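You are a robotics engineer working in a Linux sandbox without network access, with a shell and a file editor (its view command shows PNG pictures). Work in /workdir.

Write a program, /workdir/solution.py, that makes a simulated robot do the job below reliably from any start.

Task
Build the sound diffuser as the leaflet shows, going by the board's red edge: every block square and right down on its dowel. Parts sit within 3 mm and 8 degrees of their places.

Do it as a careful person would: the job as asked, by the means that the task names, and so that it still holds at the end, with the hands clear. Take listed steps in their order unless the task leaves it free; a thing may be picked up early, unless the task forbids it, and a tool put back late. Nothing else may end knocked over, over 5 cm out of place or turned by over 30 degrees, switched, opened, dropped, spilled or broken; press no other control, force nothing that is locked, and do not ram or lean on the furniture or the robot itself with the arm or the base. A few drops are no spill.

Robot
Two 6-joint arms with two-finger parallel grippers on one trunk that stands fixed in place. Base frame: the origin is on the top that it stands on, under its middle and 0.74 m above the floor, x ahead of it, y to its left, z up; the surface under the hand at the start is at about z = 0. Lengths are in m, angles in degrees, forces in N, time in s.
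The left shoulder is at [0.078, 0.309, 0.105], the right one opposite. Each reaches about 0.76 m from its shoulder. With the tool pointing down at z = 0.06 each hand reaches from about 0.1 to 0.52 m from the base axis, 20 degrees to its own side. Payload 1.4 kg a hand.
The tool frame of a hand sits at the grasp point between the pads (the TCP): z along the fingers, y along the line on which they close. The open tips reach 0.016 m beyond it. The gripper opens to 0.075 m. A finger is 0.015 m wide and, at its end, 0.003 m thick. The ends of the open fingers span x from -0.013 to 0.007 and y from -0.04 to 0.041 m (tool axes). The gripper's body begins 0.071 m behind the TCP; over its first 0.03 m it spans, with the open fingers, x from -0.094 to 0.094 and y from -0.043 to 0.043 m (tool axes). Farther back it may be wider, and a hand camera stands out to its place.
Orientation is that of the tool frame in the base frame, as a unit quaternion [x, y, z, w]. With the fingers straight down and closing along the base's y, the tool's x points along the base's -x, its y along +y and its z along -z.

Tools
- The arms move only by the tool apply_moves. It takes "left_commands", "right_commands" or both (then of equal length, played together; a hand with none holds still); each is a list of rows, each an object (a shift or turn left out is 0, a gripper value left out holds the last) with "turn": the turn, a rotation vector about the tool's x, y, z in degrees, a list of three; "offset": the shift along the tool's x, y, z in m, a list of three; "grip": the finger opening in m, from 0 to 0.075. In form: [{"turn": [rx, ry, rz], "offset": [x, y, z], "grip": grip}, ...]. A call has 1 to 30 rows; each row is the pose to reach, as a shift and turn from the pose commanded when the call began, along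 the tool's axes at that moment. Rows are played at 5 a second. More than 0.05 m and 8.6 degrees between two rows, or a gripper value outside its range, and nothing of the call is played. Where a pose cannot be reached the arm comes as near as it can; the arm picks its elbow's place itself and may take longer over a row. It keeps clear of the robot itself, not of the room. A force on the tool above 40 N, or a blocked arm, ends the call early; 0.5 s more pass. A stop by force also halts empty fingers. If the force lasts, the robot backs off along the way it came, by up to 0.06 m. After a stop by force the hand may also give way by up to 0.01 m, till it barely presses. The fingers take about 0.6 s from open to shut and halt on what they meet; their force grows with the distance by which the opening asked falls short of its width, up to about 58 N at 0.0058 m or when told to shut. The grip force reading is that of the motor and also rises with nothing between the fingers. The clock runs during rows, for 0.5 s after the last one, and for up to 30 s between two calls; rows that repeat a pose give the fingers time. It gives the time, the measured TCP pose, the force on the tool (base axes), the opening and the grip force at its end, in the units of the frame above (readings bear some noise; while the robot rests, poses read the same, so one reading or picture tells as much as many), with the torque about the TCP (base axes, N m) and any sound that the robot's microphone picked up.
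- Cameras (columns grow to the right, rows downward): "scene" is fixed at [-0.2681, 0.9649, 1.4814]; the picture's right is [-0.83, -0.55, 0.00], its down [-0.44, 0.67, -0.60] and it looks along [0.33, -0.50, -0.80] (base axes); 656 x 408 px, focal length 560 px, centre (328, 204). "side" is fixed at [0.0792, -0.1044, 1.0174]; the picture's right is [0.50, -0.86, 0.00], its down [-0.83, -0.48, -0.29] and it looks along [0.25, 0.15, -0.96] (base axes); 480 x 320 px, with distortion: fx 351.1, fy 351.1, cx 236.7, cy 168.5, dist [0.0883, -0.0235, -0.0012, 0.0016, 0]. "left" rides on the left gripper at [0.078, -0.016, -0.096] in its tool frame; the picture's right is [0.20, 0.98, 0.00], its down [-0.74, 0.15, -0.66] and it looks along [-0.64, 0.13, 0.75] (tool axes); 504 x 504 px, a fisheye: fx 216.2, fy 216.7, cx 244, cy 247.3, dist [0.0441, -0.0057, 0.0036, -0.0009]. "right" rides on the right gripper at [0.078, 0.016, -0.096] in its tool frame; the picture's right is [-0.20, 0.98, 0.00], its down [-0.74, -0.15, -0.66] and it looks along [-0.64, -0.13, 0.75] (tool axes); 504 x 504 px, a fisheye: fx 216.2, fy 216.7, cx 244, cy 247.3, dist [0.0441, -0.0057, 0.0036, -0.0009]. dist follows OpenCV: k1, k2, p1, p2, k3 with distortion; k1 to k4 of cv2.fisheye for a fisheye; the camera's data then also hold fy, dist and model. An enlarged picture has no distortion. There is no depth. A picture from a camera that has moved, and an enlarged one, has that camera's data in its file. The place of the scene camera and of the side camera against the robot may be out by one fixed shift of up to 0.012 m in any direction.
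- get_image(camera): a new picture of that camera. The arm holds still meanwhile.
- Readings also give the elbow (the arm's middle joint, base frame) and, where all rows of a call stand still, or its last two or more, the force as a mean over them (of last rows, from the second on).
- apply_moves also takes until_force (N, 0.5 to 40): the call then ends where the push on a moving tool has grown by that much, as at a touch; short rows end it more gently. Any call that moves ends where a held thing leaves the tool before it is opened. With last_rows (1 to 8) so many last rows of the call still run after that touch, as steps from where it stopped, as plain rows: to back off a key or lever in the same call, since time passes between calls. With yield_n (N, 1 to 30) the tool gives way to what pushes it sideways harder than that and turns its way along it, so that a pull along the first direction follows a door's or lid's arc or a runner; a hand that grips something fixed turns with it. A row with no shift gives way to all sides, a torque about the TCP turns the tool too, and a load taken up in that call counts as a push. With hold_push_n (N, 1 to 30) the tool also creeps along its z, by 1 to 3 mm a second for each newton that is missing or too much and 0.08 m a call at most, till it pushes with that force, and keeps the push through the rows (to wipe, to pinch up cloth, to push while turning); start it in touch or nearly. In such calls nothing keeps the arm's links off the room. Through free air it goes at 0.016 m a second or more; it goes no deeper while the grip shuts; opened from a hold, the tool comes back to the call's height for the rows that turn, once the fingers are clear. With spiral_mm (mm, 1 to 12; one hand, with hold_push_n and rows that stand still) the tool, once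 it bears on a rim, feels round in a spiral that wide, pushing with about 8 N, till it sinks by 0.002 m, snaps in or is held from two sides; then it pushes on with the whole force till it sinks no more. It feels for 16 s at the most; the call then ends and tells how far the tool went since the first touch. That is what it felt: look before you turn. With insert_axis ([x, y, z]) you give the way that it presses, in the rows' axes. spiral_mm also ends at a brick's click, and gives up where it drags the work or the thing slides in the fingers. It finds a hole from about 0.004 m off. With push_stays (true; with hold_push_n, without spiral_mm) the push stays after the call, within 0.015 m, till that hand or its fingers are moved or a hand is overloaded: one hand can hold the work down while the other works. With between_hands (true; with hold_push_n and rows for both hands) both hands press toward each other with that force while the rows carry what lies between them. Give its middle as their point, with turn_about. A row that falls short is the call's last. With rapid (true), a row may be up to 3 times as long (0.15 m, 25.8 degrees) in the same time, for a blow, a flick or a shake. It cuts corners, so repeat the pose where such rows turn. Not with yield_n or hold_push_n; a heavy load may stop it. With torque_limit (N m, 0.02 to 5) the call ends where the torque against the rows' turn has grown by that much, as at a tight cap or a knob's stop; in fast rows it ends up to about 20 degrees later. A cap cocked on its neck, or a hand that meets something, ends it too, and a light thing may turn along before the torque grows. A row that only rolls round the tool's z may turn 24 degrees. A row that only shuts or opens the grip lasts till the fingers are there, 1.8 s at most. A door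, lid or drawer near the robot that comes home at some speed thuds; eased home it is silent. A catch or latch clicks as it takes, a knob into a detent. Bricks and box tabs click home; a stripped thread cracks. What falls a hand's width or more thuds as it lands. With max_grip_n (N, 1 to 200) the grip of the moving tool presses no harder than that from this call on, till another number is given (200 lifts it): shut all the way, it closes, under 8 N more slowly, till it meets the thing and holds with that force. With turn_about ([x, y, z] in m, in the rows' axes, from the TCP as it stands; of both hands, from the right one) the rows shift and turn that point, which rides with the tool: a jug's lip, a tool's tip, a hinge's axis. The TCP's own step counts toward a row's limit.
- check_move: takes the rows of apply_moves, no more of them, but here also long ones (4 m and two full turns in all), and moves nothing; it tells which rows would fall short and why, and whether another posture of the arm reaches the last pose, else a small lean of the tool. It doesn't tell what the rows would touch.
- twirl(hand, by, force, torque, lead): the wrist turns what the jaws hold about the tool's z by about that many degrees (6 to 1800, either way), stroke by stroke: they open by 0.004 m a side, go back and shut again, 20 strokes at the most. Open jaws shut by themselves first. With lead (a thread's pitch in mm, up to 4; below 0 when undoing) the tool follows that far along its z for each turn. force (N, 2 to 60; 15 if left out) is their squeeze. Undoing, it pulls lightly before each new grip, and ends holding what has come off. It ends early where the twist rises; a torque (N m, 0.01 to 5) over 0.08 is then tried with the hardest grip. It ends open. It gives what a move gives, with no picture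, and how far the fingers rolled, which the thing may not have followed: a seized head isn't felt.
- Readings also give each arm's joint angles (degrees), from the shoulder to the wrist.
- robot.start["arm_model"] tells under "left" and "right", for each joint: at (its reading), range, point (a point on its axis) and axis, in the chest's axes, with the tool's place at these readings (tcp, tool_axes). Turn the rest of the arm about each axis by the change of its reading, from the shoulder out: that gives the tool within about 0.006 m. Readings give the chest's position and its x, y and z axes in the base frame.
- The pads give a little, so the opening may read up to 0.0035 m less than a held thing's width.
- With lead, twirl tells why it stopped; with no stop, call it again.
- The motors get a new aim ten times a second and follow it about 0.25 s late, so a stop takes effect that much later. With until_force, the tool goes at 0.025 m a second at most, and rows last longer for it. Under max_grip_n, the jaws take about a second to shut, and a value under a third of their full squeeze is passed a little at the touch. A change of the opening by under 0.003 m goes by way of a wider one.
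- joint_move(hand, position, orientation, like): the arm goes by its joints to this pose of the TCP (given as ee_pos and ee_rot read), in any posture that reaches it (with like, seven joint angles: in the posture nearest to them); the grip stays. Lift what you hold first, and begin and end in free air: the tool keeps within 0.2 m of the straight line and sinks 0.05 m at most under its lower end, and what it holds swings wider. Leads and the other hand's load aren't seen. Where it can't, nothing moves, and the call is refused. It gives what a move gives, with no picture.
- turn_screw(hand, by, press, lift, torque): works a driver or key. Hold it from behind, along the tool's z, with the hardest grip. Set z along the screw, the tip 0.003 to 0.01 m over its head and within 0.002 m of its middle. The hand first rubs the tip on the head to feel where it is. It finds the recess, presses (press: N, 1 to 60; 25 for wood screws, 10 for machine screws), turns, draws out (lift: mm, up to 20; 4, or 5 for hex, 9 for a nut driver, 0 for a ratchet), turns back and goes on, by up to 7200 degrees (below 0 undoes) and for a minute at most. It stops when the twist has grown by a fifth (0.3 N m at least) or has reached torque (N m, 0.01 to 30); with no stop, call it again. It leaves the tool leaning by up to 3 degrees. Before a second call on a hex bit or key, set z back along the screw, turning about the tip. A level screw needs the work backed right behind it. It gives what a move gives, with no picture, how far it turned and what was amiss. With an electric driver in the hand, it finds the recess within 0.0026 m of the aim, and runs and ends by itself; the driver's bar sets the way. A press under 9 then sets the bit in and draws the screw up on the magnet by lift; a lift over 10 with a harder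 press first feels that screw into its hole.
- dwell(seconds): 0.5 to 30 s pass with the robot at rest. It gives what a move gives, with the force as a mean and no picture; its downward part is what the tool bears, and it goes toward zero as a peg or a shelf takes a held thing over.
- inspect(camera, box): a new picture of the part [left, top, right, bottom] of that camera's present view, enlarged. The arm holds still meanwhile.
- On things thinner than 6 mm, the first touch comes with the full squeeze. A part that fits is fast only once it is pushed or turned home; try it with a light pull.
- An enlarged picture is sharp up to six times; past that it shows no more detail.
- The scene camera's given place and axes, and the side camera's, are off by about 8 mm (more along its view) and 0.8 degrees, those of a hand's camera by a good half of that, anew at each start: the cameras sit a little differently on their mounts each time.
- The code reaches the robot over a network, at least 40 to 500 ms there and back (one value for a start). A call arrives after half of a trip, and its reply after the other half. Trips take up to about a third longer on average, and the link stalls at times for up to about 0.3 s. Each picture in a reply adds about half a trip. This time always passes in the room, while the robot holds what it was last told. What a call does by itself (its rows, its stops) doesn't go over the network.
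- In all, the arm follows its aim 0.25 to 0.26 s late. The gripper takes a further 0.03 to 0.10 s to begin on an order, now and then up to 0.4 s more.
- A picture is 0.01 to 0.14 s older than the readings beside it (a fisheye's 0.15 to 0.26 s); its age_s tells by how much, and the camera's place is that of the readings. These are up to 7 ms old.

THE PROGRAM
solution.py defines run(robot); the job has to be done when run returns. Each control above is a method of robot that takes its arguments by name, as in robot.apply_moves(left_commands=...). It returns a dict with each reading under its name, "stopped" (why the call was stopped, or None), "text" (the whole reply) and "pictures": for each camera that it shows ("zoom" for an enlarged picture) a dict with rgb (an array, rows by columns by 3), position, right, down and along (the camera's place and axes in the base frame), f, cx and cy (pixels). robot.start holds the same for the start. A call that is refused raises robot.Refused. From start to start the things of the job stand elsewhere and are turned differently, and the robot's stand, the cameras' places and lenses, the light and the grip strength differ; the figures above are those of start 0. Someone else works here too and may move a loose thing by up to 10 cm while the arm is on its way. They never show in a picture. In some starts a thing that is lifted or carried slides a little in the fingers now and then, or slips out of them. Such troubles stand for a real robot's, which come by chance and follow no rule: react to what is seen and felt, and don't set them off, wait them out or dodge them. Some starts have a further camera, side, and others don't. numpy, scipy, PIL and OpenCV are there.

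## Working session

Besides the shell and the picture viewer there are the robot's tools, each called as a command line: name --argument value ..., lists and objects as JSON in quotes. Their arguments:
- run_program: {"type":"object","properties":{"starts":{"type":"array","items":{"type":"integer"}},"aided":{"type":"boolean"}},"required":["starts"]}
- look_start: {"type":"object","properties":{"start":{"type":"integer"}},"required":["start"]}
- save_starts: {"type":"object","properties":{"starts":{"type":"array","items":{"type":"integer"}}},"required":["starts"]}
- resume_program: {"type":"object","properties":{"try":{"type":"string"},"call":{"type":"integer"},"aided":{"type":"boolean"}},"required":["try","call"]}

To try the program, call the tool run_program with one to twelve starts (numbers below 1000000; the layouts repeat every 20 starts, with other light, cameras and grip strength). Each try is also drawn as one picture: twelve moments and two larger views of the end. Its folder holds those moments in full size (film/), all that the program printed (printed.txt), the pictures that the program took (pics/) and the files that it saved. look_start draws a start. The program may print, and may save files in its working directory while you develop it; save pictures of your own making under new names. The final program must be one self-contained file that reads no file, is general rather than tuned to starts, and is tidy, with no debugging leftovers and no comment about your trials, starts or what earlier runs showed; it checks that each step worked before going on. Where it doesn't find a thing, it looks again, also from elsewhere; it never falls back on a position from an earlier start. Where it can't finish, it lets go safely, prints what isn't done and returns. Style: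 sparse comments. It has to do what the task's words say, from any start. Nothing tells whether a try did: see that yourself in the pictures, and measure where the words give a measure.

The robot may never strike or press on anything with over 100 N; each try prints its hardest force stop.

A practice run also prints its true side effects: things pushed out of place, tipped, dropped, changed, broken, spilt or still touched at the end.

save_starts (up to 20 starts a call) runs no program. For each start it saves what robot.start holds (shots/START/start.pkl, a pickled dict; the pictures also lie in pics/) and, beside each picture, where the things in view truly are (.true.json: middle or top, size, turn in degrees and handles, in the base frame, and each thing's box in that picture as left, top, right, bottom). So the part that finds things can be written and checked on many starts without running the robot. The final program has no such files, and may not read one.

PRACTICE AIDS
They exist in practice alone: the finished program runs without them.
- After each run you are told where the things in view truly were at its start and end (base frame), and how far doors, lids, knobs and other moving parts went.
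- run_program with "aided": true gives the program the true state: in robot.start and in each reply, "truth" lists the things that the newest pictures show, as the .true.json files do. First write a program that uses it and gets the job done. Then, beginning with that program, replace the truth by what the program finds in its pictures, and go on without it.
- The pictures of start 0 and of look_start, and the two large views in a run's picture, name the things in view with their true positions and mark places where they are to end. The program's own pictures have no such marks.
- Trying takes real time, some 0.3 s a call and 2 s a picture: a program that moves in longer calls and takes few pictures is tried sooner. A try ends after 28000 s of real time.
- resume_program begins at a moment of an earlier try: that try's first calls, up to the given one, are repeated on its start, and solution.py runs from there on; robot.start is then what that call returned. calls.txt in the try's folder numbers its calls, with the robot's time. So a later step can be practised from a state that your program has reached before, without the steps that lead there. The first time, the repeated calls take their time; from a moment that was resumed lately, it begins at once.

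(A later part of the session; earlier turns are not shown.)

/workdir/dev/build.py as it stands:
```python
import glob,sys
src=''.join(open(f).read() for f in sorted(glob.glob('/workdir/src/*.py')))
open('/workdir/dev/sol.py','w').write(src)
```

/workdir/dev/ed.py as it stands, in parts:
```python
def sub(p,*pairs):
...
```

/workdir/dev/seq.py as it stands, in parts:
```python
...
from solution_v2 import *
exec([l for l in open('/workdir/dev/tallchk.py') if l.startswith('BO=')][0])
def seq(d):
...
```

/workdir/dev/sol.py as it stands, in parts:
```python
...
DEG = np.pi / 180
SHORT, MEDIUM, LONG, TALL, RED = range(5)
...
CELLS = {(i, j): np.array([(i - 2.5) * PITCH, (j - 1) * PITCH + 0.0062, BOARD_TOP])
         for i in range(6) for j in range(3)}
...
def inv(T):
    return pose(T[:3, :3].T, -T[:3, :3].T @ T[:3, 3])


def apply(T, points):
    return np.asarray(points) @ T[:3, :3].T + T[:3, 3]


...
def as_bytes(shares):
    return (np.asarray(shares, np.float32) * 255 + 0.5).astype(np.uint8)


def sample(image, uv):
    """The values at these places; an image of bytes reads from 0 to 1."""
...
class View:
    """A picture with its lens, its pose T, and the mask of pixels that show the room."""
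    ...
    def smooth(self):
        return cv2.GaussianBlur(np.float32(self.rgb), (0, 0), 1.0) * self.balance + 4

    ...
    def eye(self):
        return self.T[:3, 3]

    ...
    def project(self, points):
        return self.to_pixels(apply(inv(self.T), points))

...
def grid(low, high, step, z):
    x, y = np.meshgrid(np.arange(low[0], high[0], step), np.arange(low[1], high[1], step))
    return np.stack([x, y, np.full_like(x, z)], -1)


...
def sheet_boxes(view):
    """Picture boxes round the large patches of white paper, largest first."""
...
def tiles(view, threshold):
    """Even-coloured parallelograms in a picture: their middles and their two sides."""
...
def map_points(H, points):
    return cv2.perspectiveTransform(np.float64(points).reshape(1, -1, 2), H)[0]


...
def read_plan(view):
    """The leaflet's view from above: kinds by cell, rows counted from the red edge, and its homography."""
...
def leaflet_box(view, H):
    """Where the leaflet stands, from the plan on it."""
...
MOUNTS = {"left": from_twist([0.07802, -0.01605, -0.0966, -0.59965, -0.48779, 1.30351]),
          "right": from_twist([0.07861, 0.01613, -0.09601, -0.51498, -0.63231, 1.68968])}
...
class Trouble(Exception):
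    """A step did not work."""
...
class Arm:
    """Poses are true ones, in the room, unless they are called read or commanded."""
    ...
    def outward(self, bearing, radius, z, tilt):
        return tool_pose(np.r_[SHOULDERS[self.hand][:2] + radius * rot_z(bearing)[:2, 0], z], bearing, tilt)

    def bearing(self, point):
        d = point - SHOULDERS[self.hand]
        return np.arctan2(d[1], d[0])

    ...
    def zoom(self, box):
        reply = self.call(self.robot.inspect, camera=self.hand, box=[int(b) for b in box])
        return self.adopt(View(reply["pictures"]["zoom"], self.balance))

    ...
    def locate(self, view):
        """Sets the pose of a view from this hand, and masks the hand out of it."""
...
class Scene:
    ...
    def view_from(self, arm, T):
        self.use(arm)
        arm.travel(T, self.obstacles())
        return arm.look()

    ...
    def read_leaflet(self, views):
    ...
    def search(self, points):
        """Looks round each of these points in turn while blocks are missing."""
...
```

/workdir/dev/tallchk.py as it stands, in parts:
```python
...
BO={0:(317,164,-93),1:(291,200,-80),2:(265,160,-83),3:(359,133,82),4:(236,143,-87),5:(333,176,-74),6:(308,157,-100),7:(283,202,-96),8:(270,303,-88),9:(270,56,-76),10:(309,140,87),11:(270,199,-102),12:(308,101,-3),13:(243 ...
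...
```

View /workdir/v/m.png

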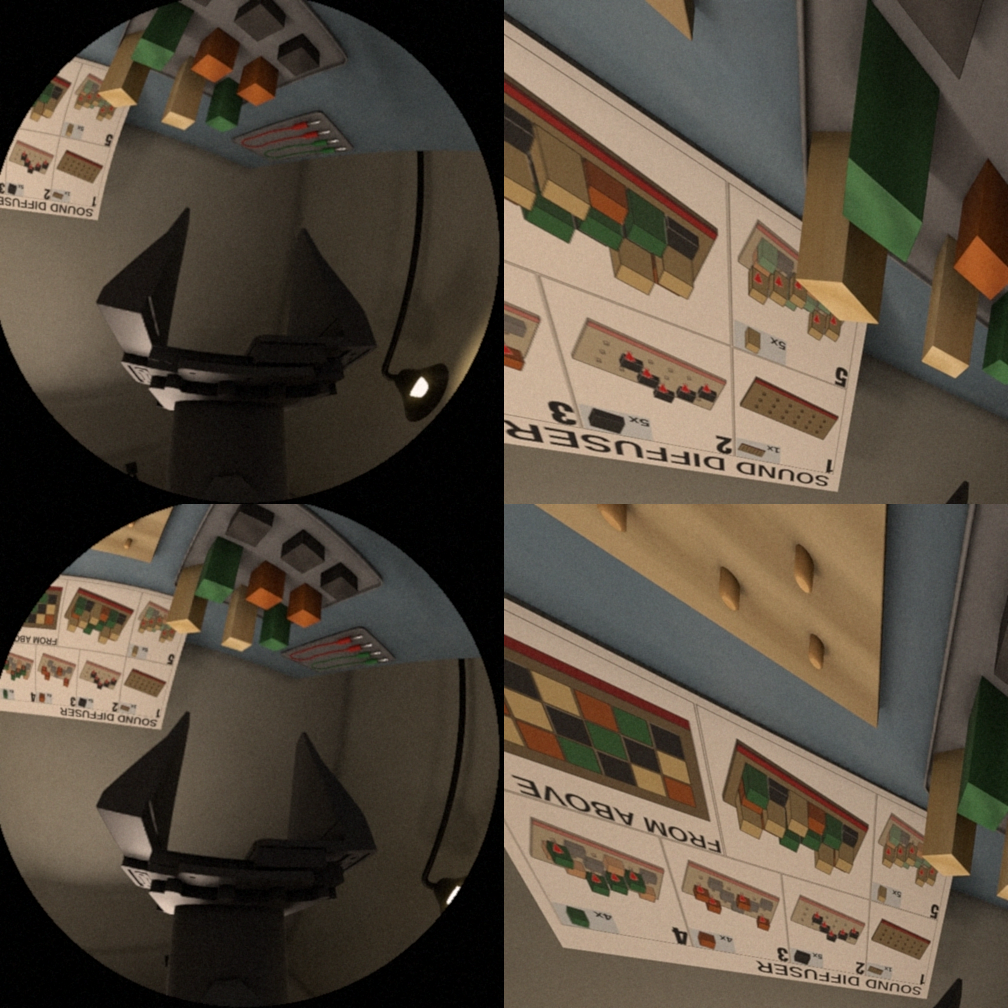

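```bash
cd /workdir; cat dev/sol.py; cat dev/mk.sh dev/ed.py; cat > dev/leaf.py <<'E'
import sys,glob,json,re
sys.path.insert(0,'/workdir/dev')
from solution_v3 import *
def load(p,bal=(1,1,1)):
    j=json.load(open(p[:-3]+'json'));j['rgb']=cv2.imread(p)[...,::-1];return View(j,bal)
if __name__=='__main__':
  seen=set();n=0
  for d in sorted(glob.glob('/workdir/runs/0[1-3]*')):
    s=int(d.split('start')[-1].split('_')[0]) if re.search(r'start\d+$',d) else None
    if s is None or s in seen: continue
    zs=sorted(glob.glob(d+'/pics/*zoom.png'))
    if not zs: continue
    seen.add(s);o=[]
    for p in zs:
        v=load(p);plan,H=read_plan(v)
        if plan:
            c=map_points(H,[(-.5,-.5),(5.5,-.5),(5.5,2.5),(-.5,2.5)]);m=min(c.min(),503-c.max())
            t='/'.join("".join("KOGW"[plan[i, j]] for i in range(6)) for j in (2, 1, 0))
            o.append(('ok' if t=='OWKGOW/WKGKWO/KGOWKG' else t,round(m)))
        else:o.append(None)
    n+=1
    if len(o)>1 or not o[0] or o[0][0]!='ok' or o[0][1]<15: print(d[-14:],o)
  print(n)
E
python3 dev/leaf.py
```

```text
"""Builds the sound diffuser: reads the leaflet's plan and sets each block on its dowel, shortest first."""
import functools
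import itertools
from collections import namedtuple

import cv2
import numpy as np
from scipy.ndimage import uniform_filter
from scipy.optimize import least_squares
from scipy.spatial import cKDTree
from scipy.spatial.transform import Rotation

DEG = np.pi / 180
SHORT, MEDIUM, LONG, TALL, RED = range(5)
WOOD = TALL
NAMES = ("short", "medium", "long", "tall")
HEIGHTS = (0.030, 0.055, 0.080, 0.105)
SIDE = 0.038
CHAMFER = 0.0003
PITCH = 0.041
BOARD_HALF = np.array([0.14, 0.085])
BOARD_TOP = 0.021
STRIP = 0.015
PLAN_CELL = 0.02
DOWEL = 0.014
DOWEL_RADIUS = 0.004
CELLS = {(i, j): np.array([(i - 2.5) * PITCH, (j - 1) * PITCH + 0.0062, BOARD_TOP])
         for i in range(6) for j in range(3)}

SHOULDERS = {"left": np.array([0.06, 0.3, 0.105]), "right": np.array([0.06, -0.3, 0.105])}
LINKS = (0.02, 0.264, 0.25224, 0.074)
ELBOW_BEND = 13.761 * DEG
WRIST_TO_TCP = np.array([0.044, 0.0, 0.1663])
JOINT_LOW = np.array([-140, -60, 30, -88, -88, -118]) * DEG
JOINT_HIGH = np.array([140, 118, 165, 88, 88, 118]) * DEG


# ---------------------------------------------------------------- geometry

def rot_x(a):
    c, s = np.cos(a), np.sin(a)
    return np.array([[1, 0, 0], [0, c, -s], [0, s, c]])


def rot_y(a):
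    c, s = np.cos(a), np.sin(a)
    return np.array([[c, 0, s], [0, 1, 0], [-s, 0, c]])


def rot_z(a):
    c, s = np.cos(a), np.sin(a)
    return np.array([[c, -s, 0], [s, c, 0], [0, 0, 1]])


def pose(R=None, p=(0, 0, 0)):
    T = np.eye(4)
    T[:3, 3] = p
    if R is not None:
        T[:3, :3] = R
    return T


def poses(turns, places):
    """Every turn at every place."""
    T = np.tile(np.eye(4), (len(turns), len(places), 1, 1))
    T[..., :3, :3], T[..., :3, 3] = np.array(turns)[:, None], places
    return T.reshape(-1, 4, 4)


def inv(T):
    return pose(T[:3, :3].T, -T[:3, :3].T @ T[:3, 3])


def apply(T, points):
    return np.asarray(points) @ T[:3, :3].T + T[:3, 3]


def from_twist(v):
    return pose(cv2.Rodrigues(np.array(v[3:], float))[0], v[:3])


def to_twist(T):
    return np.r_[T[:3, 3], Rotation.from_matrix(T[:3, :3]).as_rotvec()]


def blend(A, B, t):
    return A @ from_twist(to_twist(inv(A) @ B) * t)


def in_steps(stops, shift, turn):
    """Poses from the first stop, which is left out, through the others, no farther apart than this."""
    steps = []
    for a, b in zip(stops, stops[1:]):
        v = to_twist(inv(a) @ b)
        count = int(max(norm(v[:3]) / shift, norm(v[3:]) / turn)) + 1
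        steps += [blend(a, b, (i + 1) / count) for i in range(count)]
    return steps


def raised(T, dz):
    return pose(p=(0, 0, dz)) @ T


def yaw_of(T):
    return np.arctan2(T[1, 0], T[0, 0])


def levelled(T, z=0.0):
    return pose(rot_z(yaw_of(T)), (T[0, 3], T[1, 3], z))


def wrap(a, period=2 * np.pi):
    return (a + period / 2) % period - period / 2


def norm(v):
    return np.linalg.norm(v, axis=-1)


def unit(v):
    return v / (norm(v)[..., None] + 1e-12)


def spread(mm, deg):
    """Covariance of a twist from its standard deviations."""
    return np.diag(np.r_[np.full(3, 1e-3) * mm, np.full(3, DEG) * deg] ** 2)


def carry_spread(T, cov):
    """Covariance of a twist about frame T, given in the frame that T stands in."""
    R, p = T[:3, :3], T[:3, 3]
    A = np.block([[R, np.cross(p, R.T).T], [np.zeros((3, 3)), R]])
    return A @ cov @ A.T


def tool_pose(p, heading, tilt):
    """Fingers down, leaning by tilt toward heading, closing across the heading."""
    return pose(rot_z(heading) @ rot_y(np.pi - tilt), p)


def heading_of(T):
    return np.arctan2(-T[0, 1], T[1, 1])


def tilt_of(T):
    return np.arctan2(-T[2, 0], -T[2, 2])


def forward(hand, q):
    a, b = q[1] + q[2] - ELBOW_BEND, q[1] + q[2] + q[3]
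    r = LINKS[0] + LINKS[1] * np.sin(q[1]) + LINKS[2] * np.sin(a) + LINKS[3] * np.sin(b)
    z = LINKS[1] * np.cos(q[1]) + LINKS[2] * np.cos(a) + LINKS[3] * np.cos(b)
    R = rot_z(q[0]) @ rot_y(b) @ rot_x(q[4]) @ rot_z(q[5])
    return pose(R, SHOULDERS[hand] + [r * np.cos(q[0]), r * np.sin(q[0]), z] + R @ WRIST_TO_TCP)


def inverse(hand, T):
    """Joint angles for a tool pose; beyond reach the elbow comes out past its limit."""
    R = T[:3, :3]
    w = T[:3, 3] - R @ WRIST_TO_TCP - SHOULDERS[hand]
    q0 = np.arctan2(w[1], w[0])
    M = rot_z(-q0) @ R
    pitch = np.arctan2(M[0, 2], M[2, 2]) % (2 * np.pi)
    r = np.hypot(w[0], w[1]) - LINKS[0] - LINKS[3] * np.sin(pitch)
    z = w[2] - LINKS[3] * np.cos(pitch)
    k = (r * r + z * z - LINKS[1] ** 2 - LINKS[2] ** 2) / (2 * LINKS[1] * LINKS[2])
    bend = np.arccos(max(k, -1)) if k < 1 else -k
    q1 = np.arctan2(r, z) - np.arctan2(LINKS[2] * np.sin(bend), LINKS[1] + LINKS[2] * k)
    q2 = bend + ELBOW_BEND
    return np.array([q0, q1, q2, pitch - q1 - q2, np.arcsin(np.clip(-M[1, 2], -1, 1)), np.arctan2(M[1, 0], M[1, 1])])


def link_points(hand, q):
    upper, lower = (rot_z(q[0]) @ rot_y(a)[:, 2] for a in (q[1], q[1] + q[2] - ELBOW_BEND))
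    shoulder = SHOULDERS[hand] + LINKS[0] * rot_z(q[0])[:, 0]
    points = [shoulder + d * upper for d in (0.15, 0.2, LINKS[1])]
    return points + [points[-1] + d * lower for d in (0.08, 0.16, LINKS[2])]


def joint_margin(q):
    return min((q - JOINT_LOW).min(), (JOINT_HIGH - q).min())


class Box:
    def __init__(self, T, half):
        self.T, self.half = T, np.asarray(half, float)

    @property
    def middle(self):
        return self.T[:3, 3]

    def distance(self, points):
        d = np.abs(apply(inv(self.T), points)) - self.half
        return norm(np.maximum(d, 0)) + np.minimum(d.max(-1), 0)

    def entry(self, eye, rays, grow):
        """At what multiple of each ray the box is met; infinite where it is missed."""
        o, d = apply(inv(self.T), eye), rays @ self.T[:3, :3]
        d[np.abs(d) < 1e-9] = 1e-9
        a, b = (-self.half - grow - o) / d, (self.half + grow - o) / d
        near, far = np.minimum(a, b).max(-1), np.maximum(a, b).min(-1)
        return np.where((near < far) & (far > 0), near, np.inf)

    def lattice(self, counts=(2, 2, 2)):
        """Points through the box; by default its corners."""
        return apply(self.T, np.array(list(itertools.product(*(np.linspace(-1, 1, n) for n in counts)))) * self.half)

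    def top(self):
        return self.middle[2] + np.abs(self.T[2, :3]) @ self.half

    def bottom(self):
        return self.middle[2] - np.abs(self.T[2, :3]) @ self.half


class Post:
    def __init__(self, place, radius, height):
        self.place, self.radius, self.height = place[:2], radius, height

    def distance(self, points):
        d = np.stack([norm(points[..., :2] - self.place) - self.radius, points[..., 2] - self.height], -1)
        return norm(np.maximum(d, 0)) + np.minimum(d.max(-1), 0)


class Cloud:
    def __init__(self, points):
        self.tree = cKDTree(points)

    def distance(self, points):
        return np.minimum(self.tree.query(points, distance_upper_bound=0.07)[0], 1.0)


def block_half(kind):
    return np.array([SIDE, SIDE, HEIGHTS[kind]]) / 2


class Block(Box):
    """Its frame is at its middle, with the hole at the -z end."""

    def __init__(self, kind, T):
        super().__init__(T, block_half(kind))
        self.kind = kind
        self.cell = self.on_board = None
        self.doubt = None

    def upright(self):
        return self.T[2, 2] > 0.8

    def resting_frame(self):
        """The quarter turns of its frame that bring its z nearest to the vertical."""
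        turns = [rot_x(a * DEG) for a in (0, 90, 180, 270)] + [rot_y(a * DEG) for a in (90, 270)]
        return max(turns, key=lambda S: self.T[2, :3] @ S[:, 2]).round()

    def gap(self, others):
        skin = self.lattice((5, 5, 7))
        return min((other.distance(skin).min() for other in others), default=1.0)


# ---------------------------------------------------------------- pictures

def ramp(x, zero, one):
    return np.clip((x - zero) / (one - zero), 0, 1)


def as_bytes(shares):
    return (np.asarray(shares, np.float32) * 255 + 0.5).astype(np.uint8)


def sample(image, uv):
    """The values at these places; an image of bytes reads from 0 to 1."""
    flat = np.nan_to_num(uv).reshape(-1, 2).astype(np.float32)
    count = len(flat)
    padded = np.zeros((count // 1024 + 1, 1024, 2), np.float32)
    padded.reshape(-1, 2)[:count] = flat
    out = cv2.remap(image, padded, None, cv2.INTER_LINEAR, borderMode=cv2.BORDER_CONSTANT)
    out = out.reshape(-1, *image.shape[2:])[:count].reshape(*uv.shape[:-1], *image.shape[2:])
    return out / np.float32(255) if image.dtype == np.uint8 else out


class View:
    """A picture with its lens, its pose T, and the mask of pixels that show the room."""

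    def __init__(self, picture, balance=(1, 1, 1)):
        self.rgb = np.ascontiguousarray(picture["rgb"], np.uint8)
        self.size = np.array(self.rgb.shape[1::-1])
        self.focal = np.array([picture["f"], picture.get("fy", picture["f"])])
        self.centre = np.array([picture["cx"], picture["cy"]]) - 0.5
        self.lens = picture.get("model")
        self.dist = [float(k) for k in picture.get("dist", ())]
        u, _, vt = np.linalg.svd(np.c_[picture["right"], picture["down"], picture["along"]])
        self.T = pose(u @ vt, picture["position"])
        self.frame = np.zeros(self.rgb.shape[:2], bool)
        self.frame[2:-2, 2:-2] = True
        if self.lens == "fisheye":
            rows, cols = np.indices(self.frame.shape)
            self.frame &= np.hypot(cols - self.centre[0], rows - self.centre[1]) <= 0.49 * self.size[0]
        self.free = np.float32(self.frame)
        self.set_balance(balance)
        self._ridges = None

    def smooth(self):
        return cv2.GaussianBlur(np.float32(self.rgb), (0, 0), 1.0) * self.balance + 4

    def set_balance(self, balance):
        """Makes a map for each paint: black, orange, green, bare wood and red."""
        self.balance = np.float32(balance)
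        smooth = self.smooth()
        r, g, b = np.moveaxis(np.log(smooth), 2, 0)
        warm, yellow = r - g, g - b
        level = smooth.max(2) / np.percentile(smooth.max(2)[self.free > 0], 75)
        # Hue tells little in the dark, and black paint looks grey where it glares.
        lit = 1 / (1 + 22 / smooth[..., 1])
        grey = ramp(lit * np.abs(warm - 0.04), 0.22, 0.12) * ramp(lit * np.abs(yellow - 0.05), 0.28, 0.17)
        self.paint = as_bytes([
            grey * np.maximum(ramp(level, 0.85, 0.5), 0.3),
            ramp(warm, 0.36, 0.48) * ramp(yellow - 0.3 * warm, 0.0, 0.15),
            ramp(-warm, 0.08, 0.2) * ramp(yellow - warm, 0.3, 0.5) * ramp(yellow, 0.03, 0.15),
            ramp(warm, 0.0, 0.08) * ramp(warm, 0.5, 0.38) * ramp(yellow - 0.6 * warm, 0.11, 0.2),
            ramp(warm, 0.45, 0.65) * ramp(yellow - 0.3 * warm, 0.15, 0.0)])

    @property
    def eye(self):
        return self.T[:3, 3]

    def to_pixels(self, X):
        x, y, z, k = X[..., 0], X[..., 1], X[..., 2], self.dist
        if self.lens == "fisheye":
            r = np.sqrt(x * x + y * y) + 1e-9
            t = np.minimum(np.arctan2(r, z), 1.55)
            s = t * t
            gain = t * (1 + s * (k[0] + s * (k[1] + s * (k[2] + s * k[3])))) / r
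        else:
            gain = 1 / np.maximum(z, 1e-4)
            if k:
                s = np.minimum((x * x + y * y) * gain * gain, 2)
                gain = gain * (1 + s * (k[0] + s * k[1]))
        return np.stack([x * gain * float(self.focal[0]) + float(self.centre[0]),
                         y * gain * float(self.focal[1]) + float(self.centre[1])], -1)

    def project(self, points):
        return self.to_pixels(apply(inv(self.T), points))

    def rays(self, uv):
        """Directions in the room of a fisheye's pixels."""
        d = (np.asarray(uv) - self.centre) / self.focal
        angles = np.linspace(0, 1.55, 60)
        radii = (self.to_pixels(np.c_[np.sin(angles), 0 * angles, np.cos(angles)]) - self.centre)[:, 0] / self.focal[0]
        angle = np.interp(norm(d), radii, angles)[..., None]
        return np.concatenate([np.sin(angle) * unit(d), np.cos(angle)], -1) @ self.T[:3, :3].T

    def depth(self, obstacles):
        """How far each pixel sees before it meets the hand or an obstacle."""
        depth = self.free * 10
        for box in obstacles:
            inside = cv2.fillConvexPoly(np.zeros(depth.shape, np.uint8), self.outline(box.lattice()), 1)
            rows, cols = np.nonzero(cv2.dilate(inside, np.ones((7, 7))))
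            reach = box.entry(self.eye, self.rays(np.c_[cols, rows]), 0.001)
            depth[rows, cols] = np.minimum(depth[rows, cols], reach)
        return depth

    def shows(self, points, obstacles=(), grow=0.001):
        seen = sample(self.free, self.project(points)) > 0.9
        for box in obstacles:
            seen &= box.entry(self.eye, points - self.eye, grow) > 1
        return seen

    def outline(self, points):
        """Picture outline of the convex body with these corners."""
        steps = np.linspace(0, 1, 7)[:, None, None, None]
        dense = (points[:, None] * steps + points[None] * (1 - steps)).reshape(-1, 3)
        return cv2.convexHull(np.clip(self.project(dense), -5000, 5000).round().astype(np.int32))

    def slope(self):
        image = np.sqrt(self.smooth() + 12)
        return np.sqrt(sum((cv2.Sobel(image, cv2.CV_32F, 1 - d, d, scale=1 / 8) ** 2).sum(2) for d in (0, 1)))

    def ridges(self):
        """Edge strength for eight directions of an edge."""
        if self._ridges is None:
            image = np.sqrt(self.smooth() + 12)
            gx, gy = (cv2.Sobel(image, cv2.CV_32F, 1 - d, d, scale=1 / 8) for d in (0, 1))
            xx, xy, yy = (cv2.GaussianBlur(m.sum(2), (0, 0), 0.7) for m in (gx * gx, gx * gy, gy * gy))
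            around = cv2.dilate(np.sqrt(xx + yy), np.ones((5, 5)))
            maps = []
            for a in np.arange(8) * np.pi / 8:
                c, s = float(np.cos(a)), float(np.sin(a))
                across = np.sqrt(np.abs(xx * s * s - 2 * xy * s * c + yy * c * c))
                along = np.sqrt(np.abs(xx * c * c + 2 * xy * s * c + yy * s * s))
                maps.append(as_bytes(np.clip(1.25 * (across - along) / (around + 0.07), 0, 1)))
            self._ridges = np.array(maps)
        return self._ridges

    def edges_near(self, uv, normal, paint, reach):
        """The three likeliest edges across each point, with the given paint behind them: offsets and weights."""
        steps = np.arange(-reach - 3, reach + 3.1, 0.5)
        line = uv[:, None] + normal[:, None] * steps[:, None]
        tangent = (normal[:, ::-1] * [1, -1])[:, None]
        profile = sum(sample(self.rgb, line + t * tangent) for t in (-1.8, -0.6, 0.6, 1.8)) * 255 / 4
        jump = norm(profile[:, 4:] + profile[:, 3:-1] - profile[:, 1:-3] - profile[:, :-4])[:, 3:-3] / 2
        before, here, after = jump[:, :-2], jump[:, 1:-1], jump[:, 2:]
        offset = steps[6:-6] + 0.5 * np.clip((before - after) / (2 * (before - 2 * here + after) - 1e-6), -1, 1)
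< truncated lines 401-1685 >
...ings,
                                            lambda after: self.to_upright(after, [after.middle * [1, 1, 0]], things))
            if block.kind == kind and block not in astray:
                return self.to_better_place(block, spots, things, lambda after: self.to_cell(after, seatings, things))
            return aside(block)

        @functools.cache
        def aside(block, wanted=None):
            things, elbow_room = self.obstacles(block), [Post(wanted.middle, 0.09, 0.1)] if wanted else []
            spots = self.free_spots(self.obstacles() + elbow_room, block.middle, 6)
            return self.to_better_place(block, spots, things, lambda after: self.easiest_grasp(after, things))

        @functools.cache
        def freeing(block):
            """The best move that takes a neighbour out of the way."""
            def ease(without=None):
                things = [thing for thing in self.obstacles(block) if thing is not without]
                return max((move.merit for move in self.grasps(block, things)), default=0)

            now = ease()
            return best_move([aside(other, block) for other in self.loose()
                              if other is not block and block.gap([other]) < 0.08 and ease(other) > now + 0.15], 0)

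        at_best = max((min(way[0], how[2].worth) for how, way in seatings.items()), default=0)
        for blocks, bar in ((astray, 0.45), (due, min(0.45, 0.8 * at_best))):
            for share in (1, 0.6, 0.3, 0):
                for way, block in itertools.product((direct, by_a_spot, freeing)[:2 if share == 1 else 3], blocks):
                    if best_move([way(block)], share * bar):
                        return way(block)
        raise Trouble(f"no {NAMES[kind]} block can be {'reached' if due or astray else 'found'}")


# ---------------------------------------------------------------- doing them

class Job(Planner):
    def __init__(self, robot):
        super().__init__(robot)
        self.lost_at = []

    def pick(self, move):
        arm, block = move.arm, move.block
        self.use(arm)
        arm.travel(raised(block.T @ inv(move.hold), move.grip.depth + APPROACH), self.obstacles(), opening_for(move))
        view = arm.look()
        if not self.sight_block(view, block):
            self.blocks.remove(block)
            self.lost_at.append(block.middle)
            self.ask_less(block.kind)
            raise Trouble("a block is not where it was")
        gone = self.forget_absent([view], 0.25)
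        if gone:
            self.lost_at += [other.middle for other in gone]
            raise Trouble("a block beside it has been moved")
        if self.find_hole([view], block):
            raise Trouble("a block is the other way round")
        T = block.T @ inv(move.hold)
        arm.settle(raised(T, move.grip.depth + 0.016), PAD, move.grip.play / 5)
        arm.move(T, step=0.007)
        if arm.T[2, 3] > T[2, 3] + 0.007:
            raise Trouble("the fingers met something")
        arm.settle(T, PAD, 0.0015, 2)
        hold = inv(arm.T) @ block.T
        arm.grip(0.0)
        print("    gripped", arm.opening, (to_twist(inv(T) @ arm.T) * MM_DEG).round(1))  # DBG
        if abs(arm.opening - grip_width(block, move.hold) + 0.0012) > 0.0015:
            arm.grip(opening_for(move))
            raise Trouble("the grip missed")
        # The pads square the block and centre it; only its place and turn in their plane remain.
        arm.load, arm.hold = block, from_twist(to_twist(hold @ inv(move.hold)) * [1, 0, 1, 0, 1, 0]) @ move.hold
        hemmed = [other.top() - block.bottom() for other in self.resting() if block.gap([other]) < 0.008]
        if arm.rise(max([0.014] + hemmed) + 0.006) or not arm.holds():
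            raise Trouble("the block did not come up")

    def sight(self, arm, **options):
        """Looks at the board and the load together, and tells whether the load was made out."""
        if not arm.holds():
            raise Trouble("the block slipped out")
        view = arm.look()
        if not self.sight_board(view):
            raise Trouble("the board is not where it was")
        return self.sight_load(view, **options)

    def place(self, move):
        arm, block, cell = move.arm, move.block, move.cell
        foot, rim, yaw = np.array([0, 0, -block.half[2]]), self.rim(cell), yaw_of(move.goal)

        def above(height, shift=(0, 0)):
            return pose(p=rot_z(heading_of(arm.T)) @ [*shift, height]) @ self.seat(cell, yaw) @ inv(arm.hold)

        def offset():
            return apply(arm.T @ arm.hold, foot) - apply(self.board, CELLS[cell])

        def show(label):  # DBG
            print("    %-8s" % label, (offset() * 1e3).round(1), (to_twist(inv(self.seat(cell, yaw)) @ arm.T @ arm.hold)[3:] / DEG).round(1), arm.force)  # DBG

        def lower(force):
            """Between the neighbours, down to the dowel's top."""
            arm.settle(above(rim + 0.004), apply(arm.hold, foot), 0.0015)
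            show("rim")  # DBG
            arm.feel(above(DOWEL + 0.005), 0.005, force)
            show("between")  # DBG
            # The neighbours hide its foot here, so it takes better evidence to believe in a slide.
            self.sight(arm, slide_cost=15)
            return offset()[2] < DOWEL + 0.009 and norm(offset()[:2]) < 0.006

        def thread(shift, force):
            arm.settle(above(DOWEL + 0.004, shift), apply(arm.hold, foot), 0.001)
            show("dowel")  # DBG
            if arm.feel(above(-0.004, shift), 0.0035, force) and offset()[2] < 0.007 and arm.holds():
                show("touch")  # DBG
                arm.line(above(-0.004, shift), step=0.003, free=False)
            show("home")  # DBG
            if not arm.holds():
                raise Trouble("the block slipped out")
            return offset()[2] < 0.003

        for attempt in range(5):
            if attempt and offset()[2] < rim + 0.01:
                arm.rise(rim + 0.015 - offset()[2])
            hover = arm.within_reach(above(rim + HOVER))
            if hover is None:
                raise Trouble("the block cannot be set on as it is held")
            arm.travel(arm.model(hover), self.obstacles())
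            if not self.sight(arm):
                raise Trouble("the block is not seen in the fingers")
            show("hover")  # DBG
            if self.merit(arm, above(0), RELEASE, rim + 0.005, self.obstacles()) < -0.3:
                raise Trouble("the block cannot be set on as it is held")
            force = 7 + 4 * attempt
            if norm(offset()[:2]) > 0.03 or not lower(force):
                continue
            if any(thread(shift, force) for shift in PROBES[:1 + 2 * attempt]):
                break
        else:
            self.missed_seats += [(arm, move.tilt, cell)] * 2
            raise Trouble("the block would not go on its dowel")
        arm.grip(RELEASE)
        arm.load = None
        self.count_as_placed(block, cell, self.seat(cell, yaw))
        arm.rise(move.grip.depth + 0.025)
        view = arm.look()
        if not self.sight_board(view, block) or not self.check_seat(view, block):
            raise Trouble("a block does not sit right")

    def count_as_placed(self, block, cell, T):
        block.cell, block.T, block.on_board = cell, T, inv(self.board) @ T

    def check_seat(self, view, block):
        """Whether a block sits square and right down; if not, it counts as loose again."""
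        cov = spread((0.7, 0.7, 3), (0.3, 0.3, 5))
        fit = fit_block([view], block.kind, block.T, cov, self.resting(block), (8, 4, 2))
        seat = self.seat(block.cell, yaw_of(fit.T))
        off = to_twist(inv(seat) @ fit.T)
        print("    placed %.2f/%d" % (fit.support, fit.count), (off * MM_DEG).round(1))  # DBG
        if fit.support < 0.6:
            self.blocks.remove(block)
            self.lost_at.append(block.middle)
            return False
        if norm(off[:3]) > 0.0035 or abs(off[5]) > 5 * DEG:
            block.cell, block.T = None, fit.T
            return False
        self.count_as_placed(block, block.cell, seat @ from_twist(off * [0.5, 0.5, 0, 0, 0, 1]))
        return True

    def put_down(self, move):
        arm, block = move.arm, move.block
        arm.travel(raised(move.goal, 0.022) @ inv(arm.hold), self.obstacles())
        if not arm.holds():
            raise Trouble("the block slipped out")
        self.sight_load(arm.look())
        for force in (8, 14):
            arm.feel(raised(move.goal, -0.006) @ inv(arm.hold), 0.0035, force)
            if (arm.T @ arm.hold - move.goal)[2, 3] < 0.004:
                break
        print("    down", ((arm.T @ arm.hold - move.goal)[:3, 3] * 1e3).round(1), arm.force)  # DBG
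        block.T = pose(move.goal[:3, :3], (arm.T @ arm.hold)[:3, 3] + [0, 0, 0.001])
        arm.grip(opening_for(move))
        arm.load = None
        arm.rise(block.top() + 0.025 - apply(arm.T, PAD)[2])

    def perform(self, move):
        T = move.block.T @ inv(move.hold)  # DBG
        print(move.arm.hand, NAMES[move.block.kind], move.block.middle.round(3), round(heading_of(T) / DEG), round(tilt_of(T) / DEG), move.cell or move.goal[:3, 3].round(3), round(heading_of(move.goal @ inv(move.hold)) / DEG), round(tilt_of(move.goal @ inv(move.hold)) / DEG), "merit %.2f friction %.1f call" % (move.merit, move.arm.friction), move.arm.robot.n)  # DBG
        try:
            self.pick(move)
        except Trouble:
            self.missed_grasps.append((move.arm, move.block.T @ inv(move.hold)))
            raise
        if move.cell:
            self.place(move)
        else:
            self.put_down(move)

    def let_go(self):
        """Takes the working hand up and, if it holds a block, puts that down on a free place."""
        arm = self.active
        if arm.load and not arm.holds():
            self.blocks.remove(arm.load)
            self.lost_at.append(arm.T[:3, 3])
            arm.load = None
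        if not arm.load and arm.opening < 0.045:
            arm.grip(0.05)
        arm.rise(max(0.03, 0.16 - arm.T[2, 3]))
        if arm.load:
            arm.load.T, things = arm.T @ arm.hold, self.obstacles()
            held = Move(1.0, arm, arm.load, None, None, ANY_GRIPS[0], arm.hold, None, None)
            move = best_move(self.to_spots(held, 0, self.free_spots(things, arm.T[:3, 3], 10), things), 0)
            if not move:
                raise Trouble("there is no place to put the block down")
            self.put_down(move)

    def inspect_board(self, turns=(-25, 25)):
        """Looks the board over and checks each block on it in the view that shows it best."""
        views = [view for view in self.look_round(self.board[:3, 3], turns) if self.sight_board(view)]
        if not views:
            raise Trouble("the board was not found again")
        for block, cell in itertools.product(self.loose(), self.open_cells()):
            seat = self.seat(cell, yaw_of(block.T))
            off = to_twist(inv(seat) @ block.T)
            if block.kind == self.plan[cell] and norm(off[:3]) < 0.005 and norm(off[3:]) < 6 * DEG:
                self.count_as_placed(block, cell, seat)
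        for block in list(self.placed().values()):
            counts = [len(unhidden(view, box_marks(view, block.T, block.half, block.kind), self.resting(block), 0.002))
                      for view in views]
            if max(counts) >= 25:
                self.check_seat(views[np.argmax(counts)], block)

    def recover(self):
        self.let_go()
        points = [p * [1, 1, 0] for p in self.lost_at[::-1]] or [self.active.T[:3, 3] * [1, 1, 0]]
        if not self.missing():
            points += [block.middle for block in self.forget_absent(self.look_round(points[0]))]
        if self.board_box(1).distance(points[0]) < 0.05:
            for view in self.look_round(self.board[:3, 3], (0,)):
                self.sight_board(view)
        around = [points[0] + 0.14 * rot_z(a)[:, 0] for a in QUARTERS]
        self.search(points + around + [np.array([0.3, y, 0]) for y in np.arange(0.6, -0.4, -0.18)])
        if self.board_box(1).distance(points[0]) < 0.05:
            self.inspect_board()
        self.lost_at = []

    def step(self, after_trouble):
        """Does the next thing and tells whether the diffuser stands finished."""
        if not self.clutter:
            self.survey()
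        elif after_trouble or self.lost_at:
            self.recover()
        if self.open_cells():
            self.perform(self.choose())
            if len(self.placed()) >= LIMIT: return True  # DBG
            return False
        self.inspect_board()
        return not self.open_cells()

    def build(self):
        in_a_row = 0
        for _ in range(90):
            try:
                if self.step(in_a_row > 0):
                    return
                in_a_row = 0
            except FAILURES:
                print("  TROUBLE", repr(__import__("sys").exc_info()[1]), "call", self.arms[0].robot.n)  # DBG
                if not isinstance(__import__("sys").exc_info()[1], Trouble): print("CRASH", __import__("traceback").format_exc())  # DBG
                in_a_row += 1
                if in_a_row > (6 if self.clutter else 2):
                    raise
        raise Trouble("too much went wrong")

    def finish(self):
        for _ in range(3):
            try:
                if self.clutter and self.open_cells():
                    self.let_go()
                if self.active:
                    self.park(self.active)
                return
            except FAILURES as failure:
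                print(f"The hand is not clear yet: {failure}.")


def run(robot):
    job = Job(robot)
    try:
        job.build()
    except FAILURES as failure:
        print(f"Not done: {failure}. Dowels without their block (column, row from the red edge): {job.open_cells()}")
    job.finish()
#!/bin/bash
# usage: mk.sh "limit=2"
cd /workdir && python3 dev/build.py && cat > solution.py <<F
import sys; sys.path.insert(0,'/workdir/dev')
import harness
def run(robot): harness.go(robot,$1)
F
python3 -m pyflakes dev/sol.py 2>/dev/null || python3 -c "import sys;sys.path.insert(0,'/workdir/dev');import sol"
def sub(p,*pairs):
    p='/workdir/src/'+[f for f in __import__('os').listdir('/workdir/src') if f.startswith(str(p))][0];s=open(p).read()
    for a,b in zip(pairs[::2],pairs[1::2]):
        if isinstance(a,tuple):
            assert s.count(a[0])==1,(s.count(a[0]),a[0]);i=s.index(a[0]);j=s.index(a[1],i+1) if a[1] else len(s);s=s[:i]+b+s[j:]
        else:
            assert s.count(a)==1,(s.count(a),a);s=s.replace(a,b)
    open(p,'w').write(s)
ns/016_start58 [None, None, None, ('ok', -9)]
s/024_start158 [None, None, None, ('ok', 148)]
s/025_start218 [None, None, None, ('ok', 141)]
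s/026_start318 [None, None, None, ('ok', 150)]
s/027_start303 [None, None, None, None, ('ok', 121)]
/032_start4418 [None, None, None, ('ok', 135)]
/032_start4419 [None, ('OWKGOW/WKGKWK/KGOWKK', -64)]
111
```

```bash
cd /workdir; cat > dev/leaf2.py <<'E'
from leaf import *
import pickle
seen={}
for d in sorted(glob.glob('/workdir/runs/0[1-3]*')):
    if not re.search(r'start\d+$',d): continue
    s=int(d.split('start')[-1])
    if s not in seen and glob.glob(d+'/pics/*zoom.png'): seen[s]=d
pickle.dump(seen,open('/workdir/dev/leafruns.pkl','wb'))
patch = grid((-0.25, -0.25), (0.26, 0.26), 0.125, 0).reshape(-1, 3)[:, :2]
TRUE={(i,j):'KOGW'.index('KGOWKG/WKGKWO/OWKGOW'.split('/')[j][i]) for i,j in CELLS}
R=[];N=[];L={}
for s,d in seen.items():
    if s==4419: continue
    v=load(sorted(glob.glob(d+'/pics/*zoom.png'))[-1]);plan,H=read_plan(v);sm=v.smooth()
    n=[]
    for th in (0.2,0.3,0.13,0.4):
        m=np.array([x for x,_ in tiles(v,th)])
        if not len(m): n.append(0);continue
        pl=map_points(np.linalg.inv(H),m)
        n.append(sum(np.abs(pl-c).max(1).min()<.17 for c in CELLS))
    N.append(n)
    if max(n)<18: print('few',s,n)
    c={k:np.median(sample(sm,map_points(H,patch+k)),0) for k in CELLS}
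    w=np.mean([c[k] for k in CELLS if TRUE[k]==3],0);br=max(x[0] for x in c.values())
    for k in CELLS: R.append((s,TRUE[k],np.log(c[k][0]/c[k][1]),c[k][0]/br,np.log(c[k][0]/c[k][1]*w[1]/w[0]),np.log(c[k][1]/w[1])))
    b=leaflet_box(v,H);L.setdefault(s%20,[]).append(np.r_[apply(b.T,[0.079+.05,-.105+.02,.03]),b.middle])
R=np.array(R);N=np.array(N);print((N==18).mean(0))
np.set_printoptions(precision=2,suppress=True,linewidth=200)
for k in range(4): x=R[R[:,1]==k,2:];print('KOGW'[k],x.min(0),x.max(0))
exec([l for l in open('/workdir/dev/tallchk.py') if l.startswith('BO=')][0])
for l in sorted(L): print(l,np.mean(L[l],0),BO[l])
E
cd dev; python3 leaf2.py
```

```text
[0.99090909 1.         0.71818182 0.77272727]
K [-0.06  0.25 -0.14 -1.26] [ 0.18  0.29 -0.07 -1.1 ]
O [ 0.49  0.68  0.41 -0.76] [ 0.71  0.79  0.45 -0.63]
G [-0.52  0.29 -0.61 -0.6 ] [-0.3   0.35 -0.55 -0.48]
W [ 0.06  0.91 -0.01 -0.06] [0.26 1.   0.01 0.06]
0 [0.55 0.06 0.05 0.63 0.18 0.12] (317, 164, -93)
1 [0.5  0.02 0.05 0.58 0.15 0.11] (291, 200, -80)
2 [0.5  0.12 0.04 0.56 0.25 0.1 ] (265, 160, -83)
3 [ 0.55 -0.02  0.06  0.62  0.1   0.12] (359, 133, 82)
4 [ 0.44 -0.    0.06  0.51  0.13  0.11] (236, 143, -87)
5 [0.54 0.1  0.05 0.62 0.22 0.11] (333, 176, -74)
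6 [0.55 0.05 0.1  0.63 0.17 0.16] (308, 157, -100)
7 [0.49 0.07 0.04 0.57 0.2  0.1 ] (283, 202, -96)
8 [0.51 0.15 0.08 0.58 0.28 0.14] (270, 303, -88)
9 [ 0.51 -0.06  0.05  0.57  0.07  0.11] (270, 56, -76)
10 [ 0.54 -0.01  0.09  0.61  0.12  0.15] (309, 140, 87)
11 [0.5  0.04 0.07 0.57 0.17 0.13] (270, 199, -102)
12 [0.55 0.   0.07 0.62 0.13 0.12] (308, 101, -3)
13 [0.5  0.13 0.06 0.58 0.25 0.12] (243, 178, -98)
14 [0.55 0.07 0.06 0.62 0.2  0.11] (305, 189, 180)
15 [ 0.47 -0.04  0.08  0.53  0.1   0.12] (274, 94, 96)
16 [0.56 0.06 0.07 0.62 0.2  0.13] (285, 146, 163)
17 [0.56 0.05 0.08 0.63 0.18 0.15] (320, 150, -98)
18 [0.45 0.12 0.07 0.53 0.25 0.12] (210, 196, -90)
19 [0.55 0.06 0.05 0.61 0.19 0.11] (324, 147, -94)
```

```bash
cd /workdir/dev; cat > leaf3.py <<'E'
from leaf import *
import pickle
seen=pickle.load(open('leafruns.pkl','rb'))
rows=[]
for s in (4419,4418,303,4410):
    ps=[p for p in sorted(glob.glob(seen[s]+'/pics/0*.png')) if '/000_' not in p][:8]
    t=[]
    for p in ps:
        v=load(p);im=v.rgb[...,::-1].copy()
        for l,tp,r,b in sheet_boxes(v): cv2.rectangle(im,(l,tp),(r,b),(0,255,255),3)
        t.append(cv2.resize(im,(200,200),interpolation=cv2.INTER_AREA)[::-1,::-1])
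    rows.append(np.hstack(t))
cv2.imwrite('/workdir/v/m.png',np.vstack(rows))
E
python3 leaf3.py
```

```text
(no output)
```

View /workdir/v/m.png

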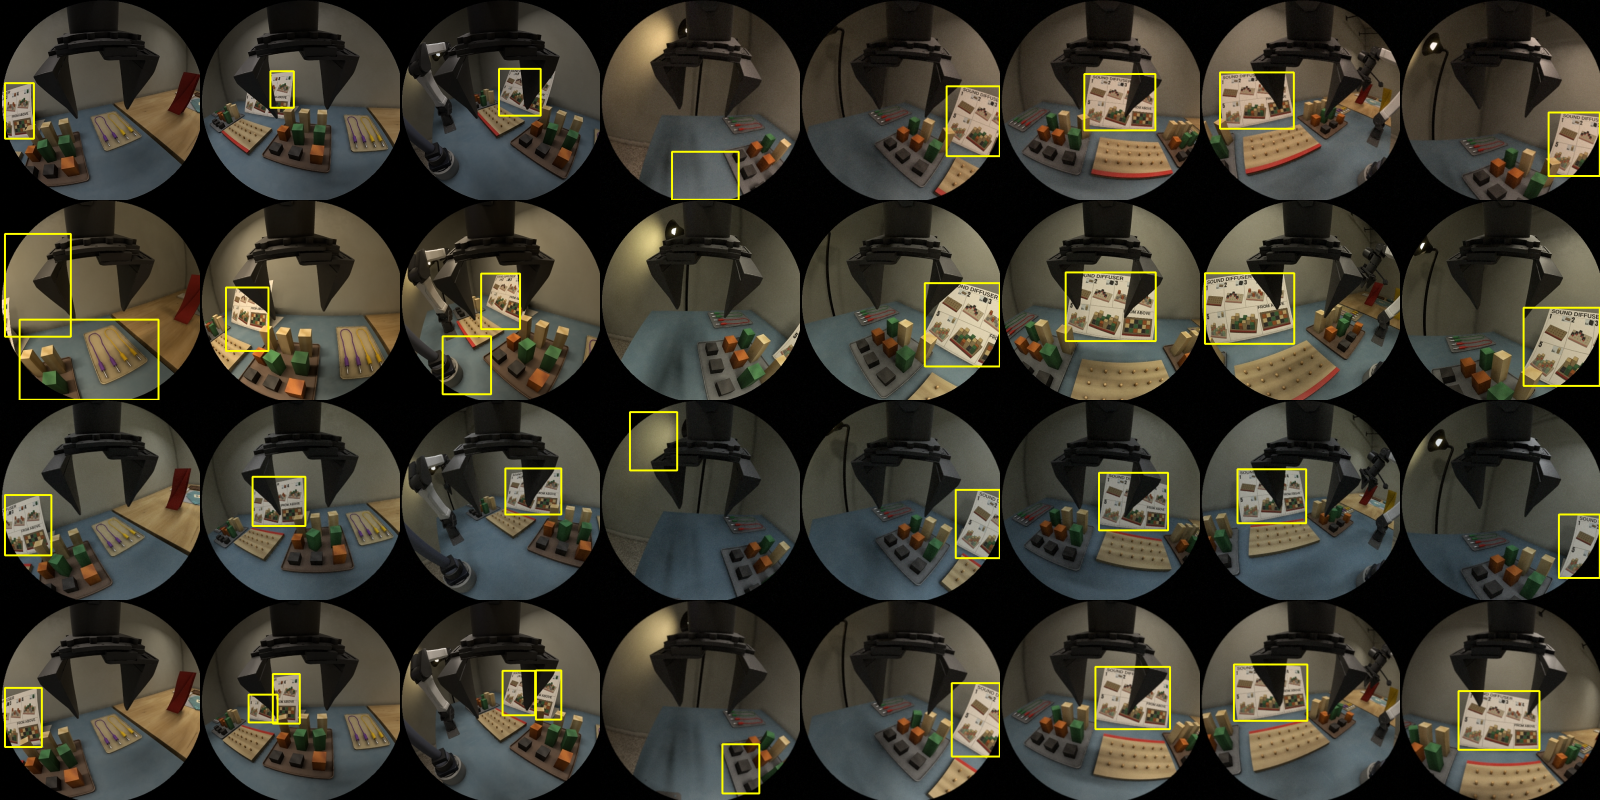

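```bash
cd /workdir; cp -r src dev/src_v3; python3 - <<'E'
import sys;sys.path.insert(0,'/workdir/dev')
from ed import sub
sub('2',('def sheet_boxes(view):','def tiles('),'''def paper(view):
    smooth = view.smooth()
    level = smooth.min(2) * (smooth[..., 0] > 0.95 * smooth[..., 2]) * view.free
    white = (level > 0.72 * np.percentile(level, 99)) & (level > 0.7 * smooth.max(2))
    return cv2.morphologyEx(as_bytes(white), cv2.MORPH_CLOSE, np.ones((5, 5)))


def find_sheet(views):
    """The place where most of the views show white paper."""
    plane = grid((0.25, -0.7), (0.9, 0.9), 0.01, 0.12)
    votes = sum(sample((paper(view) / 255 - 0.2) * view.free, view.project(plane)) for view in views)
    return plane.reshape(-1, 3)[cv2.GaussianBlur(votes, (0, 0), 6).argmax()]


def sheet_boxes(view):
    """Picture boxes round the large patches of white paper, largest first."""
    stats = cv2.connectedComponentsWithStats(paper(view))[2][1:]
    return [np.clip((x - 8, y - 8, x + w + 8, y + h + 8), 0, view.size.min() - 1)
            for x, y, w, h, area in stats[np.argsort(-stats[:, 4])[:2]] if area > 1500]


''',
'''    """Homography from (column, row) of a six by three lattice of tiles to the picture."""''',
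'''    """Homography from (column, row) of a six by three lattice of tiles to the picture, if every tile is there."""''',
'''    if len(index) < 15 or sorted(index.max(0)) != [2, 5]:''',
'''    if len(np.unique(index, axis=0)) != len(CELLS) or sorted(index.max(0)) != [2, 5]:''',
('            brightest = max(','            if len(set(plan.values()))'),
'''            lightest, plan = max(colours.values(), key=sum), {}
            for cell, colour in colours.items():
                r, g, _ = colour / lightest
                plan[cell] = LONG if g > 1.4 * r else MEDIUM if r > 1.24 * g else TALL if r > 0.55 else SHORT
''')
sub('4',('    def read_leaflet(','    @staticmethod\n    def sight_bare_board'),
'''    def read_leaflet(self, views):
        """Reads the plan from one place after another till two readings agree."""
        sheet, plans = find_sheet(views), []
        places = ((-4, 0.24), (-16, 0.2), (-26, 0.24), (8, 0.22), (-45, 0.24), (30, 0.24))
        for arm, (turn, radius) in itertools.product(self.arms, places):
            T = arm.outward(np.clip(arm.bearing(sheet) + turn * DEG, -1, 1), radius, 0.25, 50 * DEG)
            for page in map(arm.zoom, sheet_boxes(self.view_from(arm, T))):
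                plan, H = read_plan(page)
                print("  plan", plan and ["".join("KOGW"[plan[i, j]] for i in range(6)) for j in (2, 1, 0)])  # DBG
                if plan and plan in plans:
                    return plan, page, H
                plans.append(plan)
        raise Trouble("the leaflet's plan could not be read")

''','        page, H = self.read_leaflet(views)','        self.plan, page, H = self.read_leaflet(views)')
E
python3 dev/build.py; cat > dev/leaf4.py <<'E'
import sys,glob,json,pickle,types
sys.path.insert(0,'/workdir/dev')
from sol import *
np.set_printoptions(precision=2,suppress=True,linewidth=200)
def load(p):
    j=json.load(open(p[:-3]+'json'));j['rgb']=cv2.imread(p)[...,::-1];return View(j)
def mask(v,h):
    a=Arm.__new__(Arm);a.hand=h;a.mount=MOUNTS[h].copy();a.drift=np.eye(4);a.errors=np.zeros(21);T=v.T;v.opening=.075;v.joints=np.zeros(6);a.locate(v);v.T=T;return v
seen=pickle.load(open('/workdir/dev/leafruns.pkl','rb'));D=[]
for s,d in seen.items():
    ps=[p for p in sorted(glob.glob(d+'/pics/0*.png')) if '/000_' not in p][:7]
    vs=[mask(load(p),'left' if 'left' in p else 'right') for p in ps]
    x=find_sheet(vs);v=load(sorted(glob.glob(d+'/pics/*zoom.png'))[-1]);plan,H=read_plan(v)
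    if not plan: print(s,'no plan',x);continue
    t='/'.join("".join("KOGW"[plan[i, j]] for i in range(6)) for j in (2, 1, 0));assert t=='OWKGOW/WKGKWO/KGOWKG'
    m=leaflet_box(v,H).middle;b=lambda p:np.arctan2(p[1]-.3,p[0]-.06)/DEG
    D.append((s,b(x)-b(m),*(x-m)[:2]))
D=np.array(D);print(len(D),D.min(0),D.max(0),D.std(0));print(D[np.argsort(-abs(D[:,1]))[:6]])
E
python3 dev/leaf4.py
```

```text
4419 no plan [0.57 0.27 0.12]
110 [ 1.    2.65 -0.06  0.02] [4418.     17.25    0.39    0.13] [1616.08    2.93    0.15    0.02]
[[ 215.     17.25    0.36    0.11]
 [4415.     15.31    0.36    0.09]
 [  44.     15.25    0.39    0.08]
 [ 115.     15.08    0.36    0.08]
 [  35.     14.93    0.36    0.08]
 [  64.     14.29    0.37    0.08]]
```

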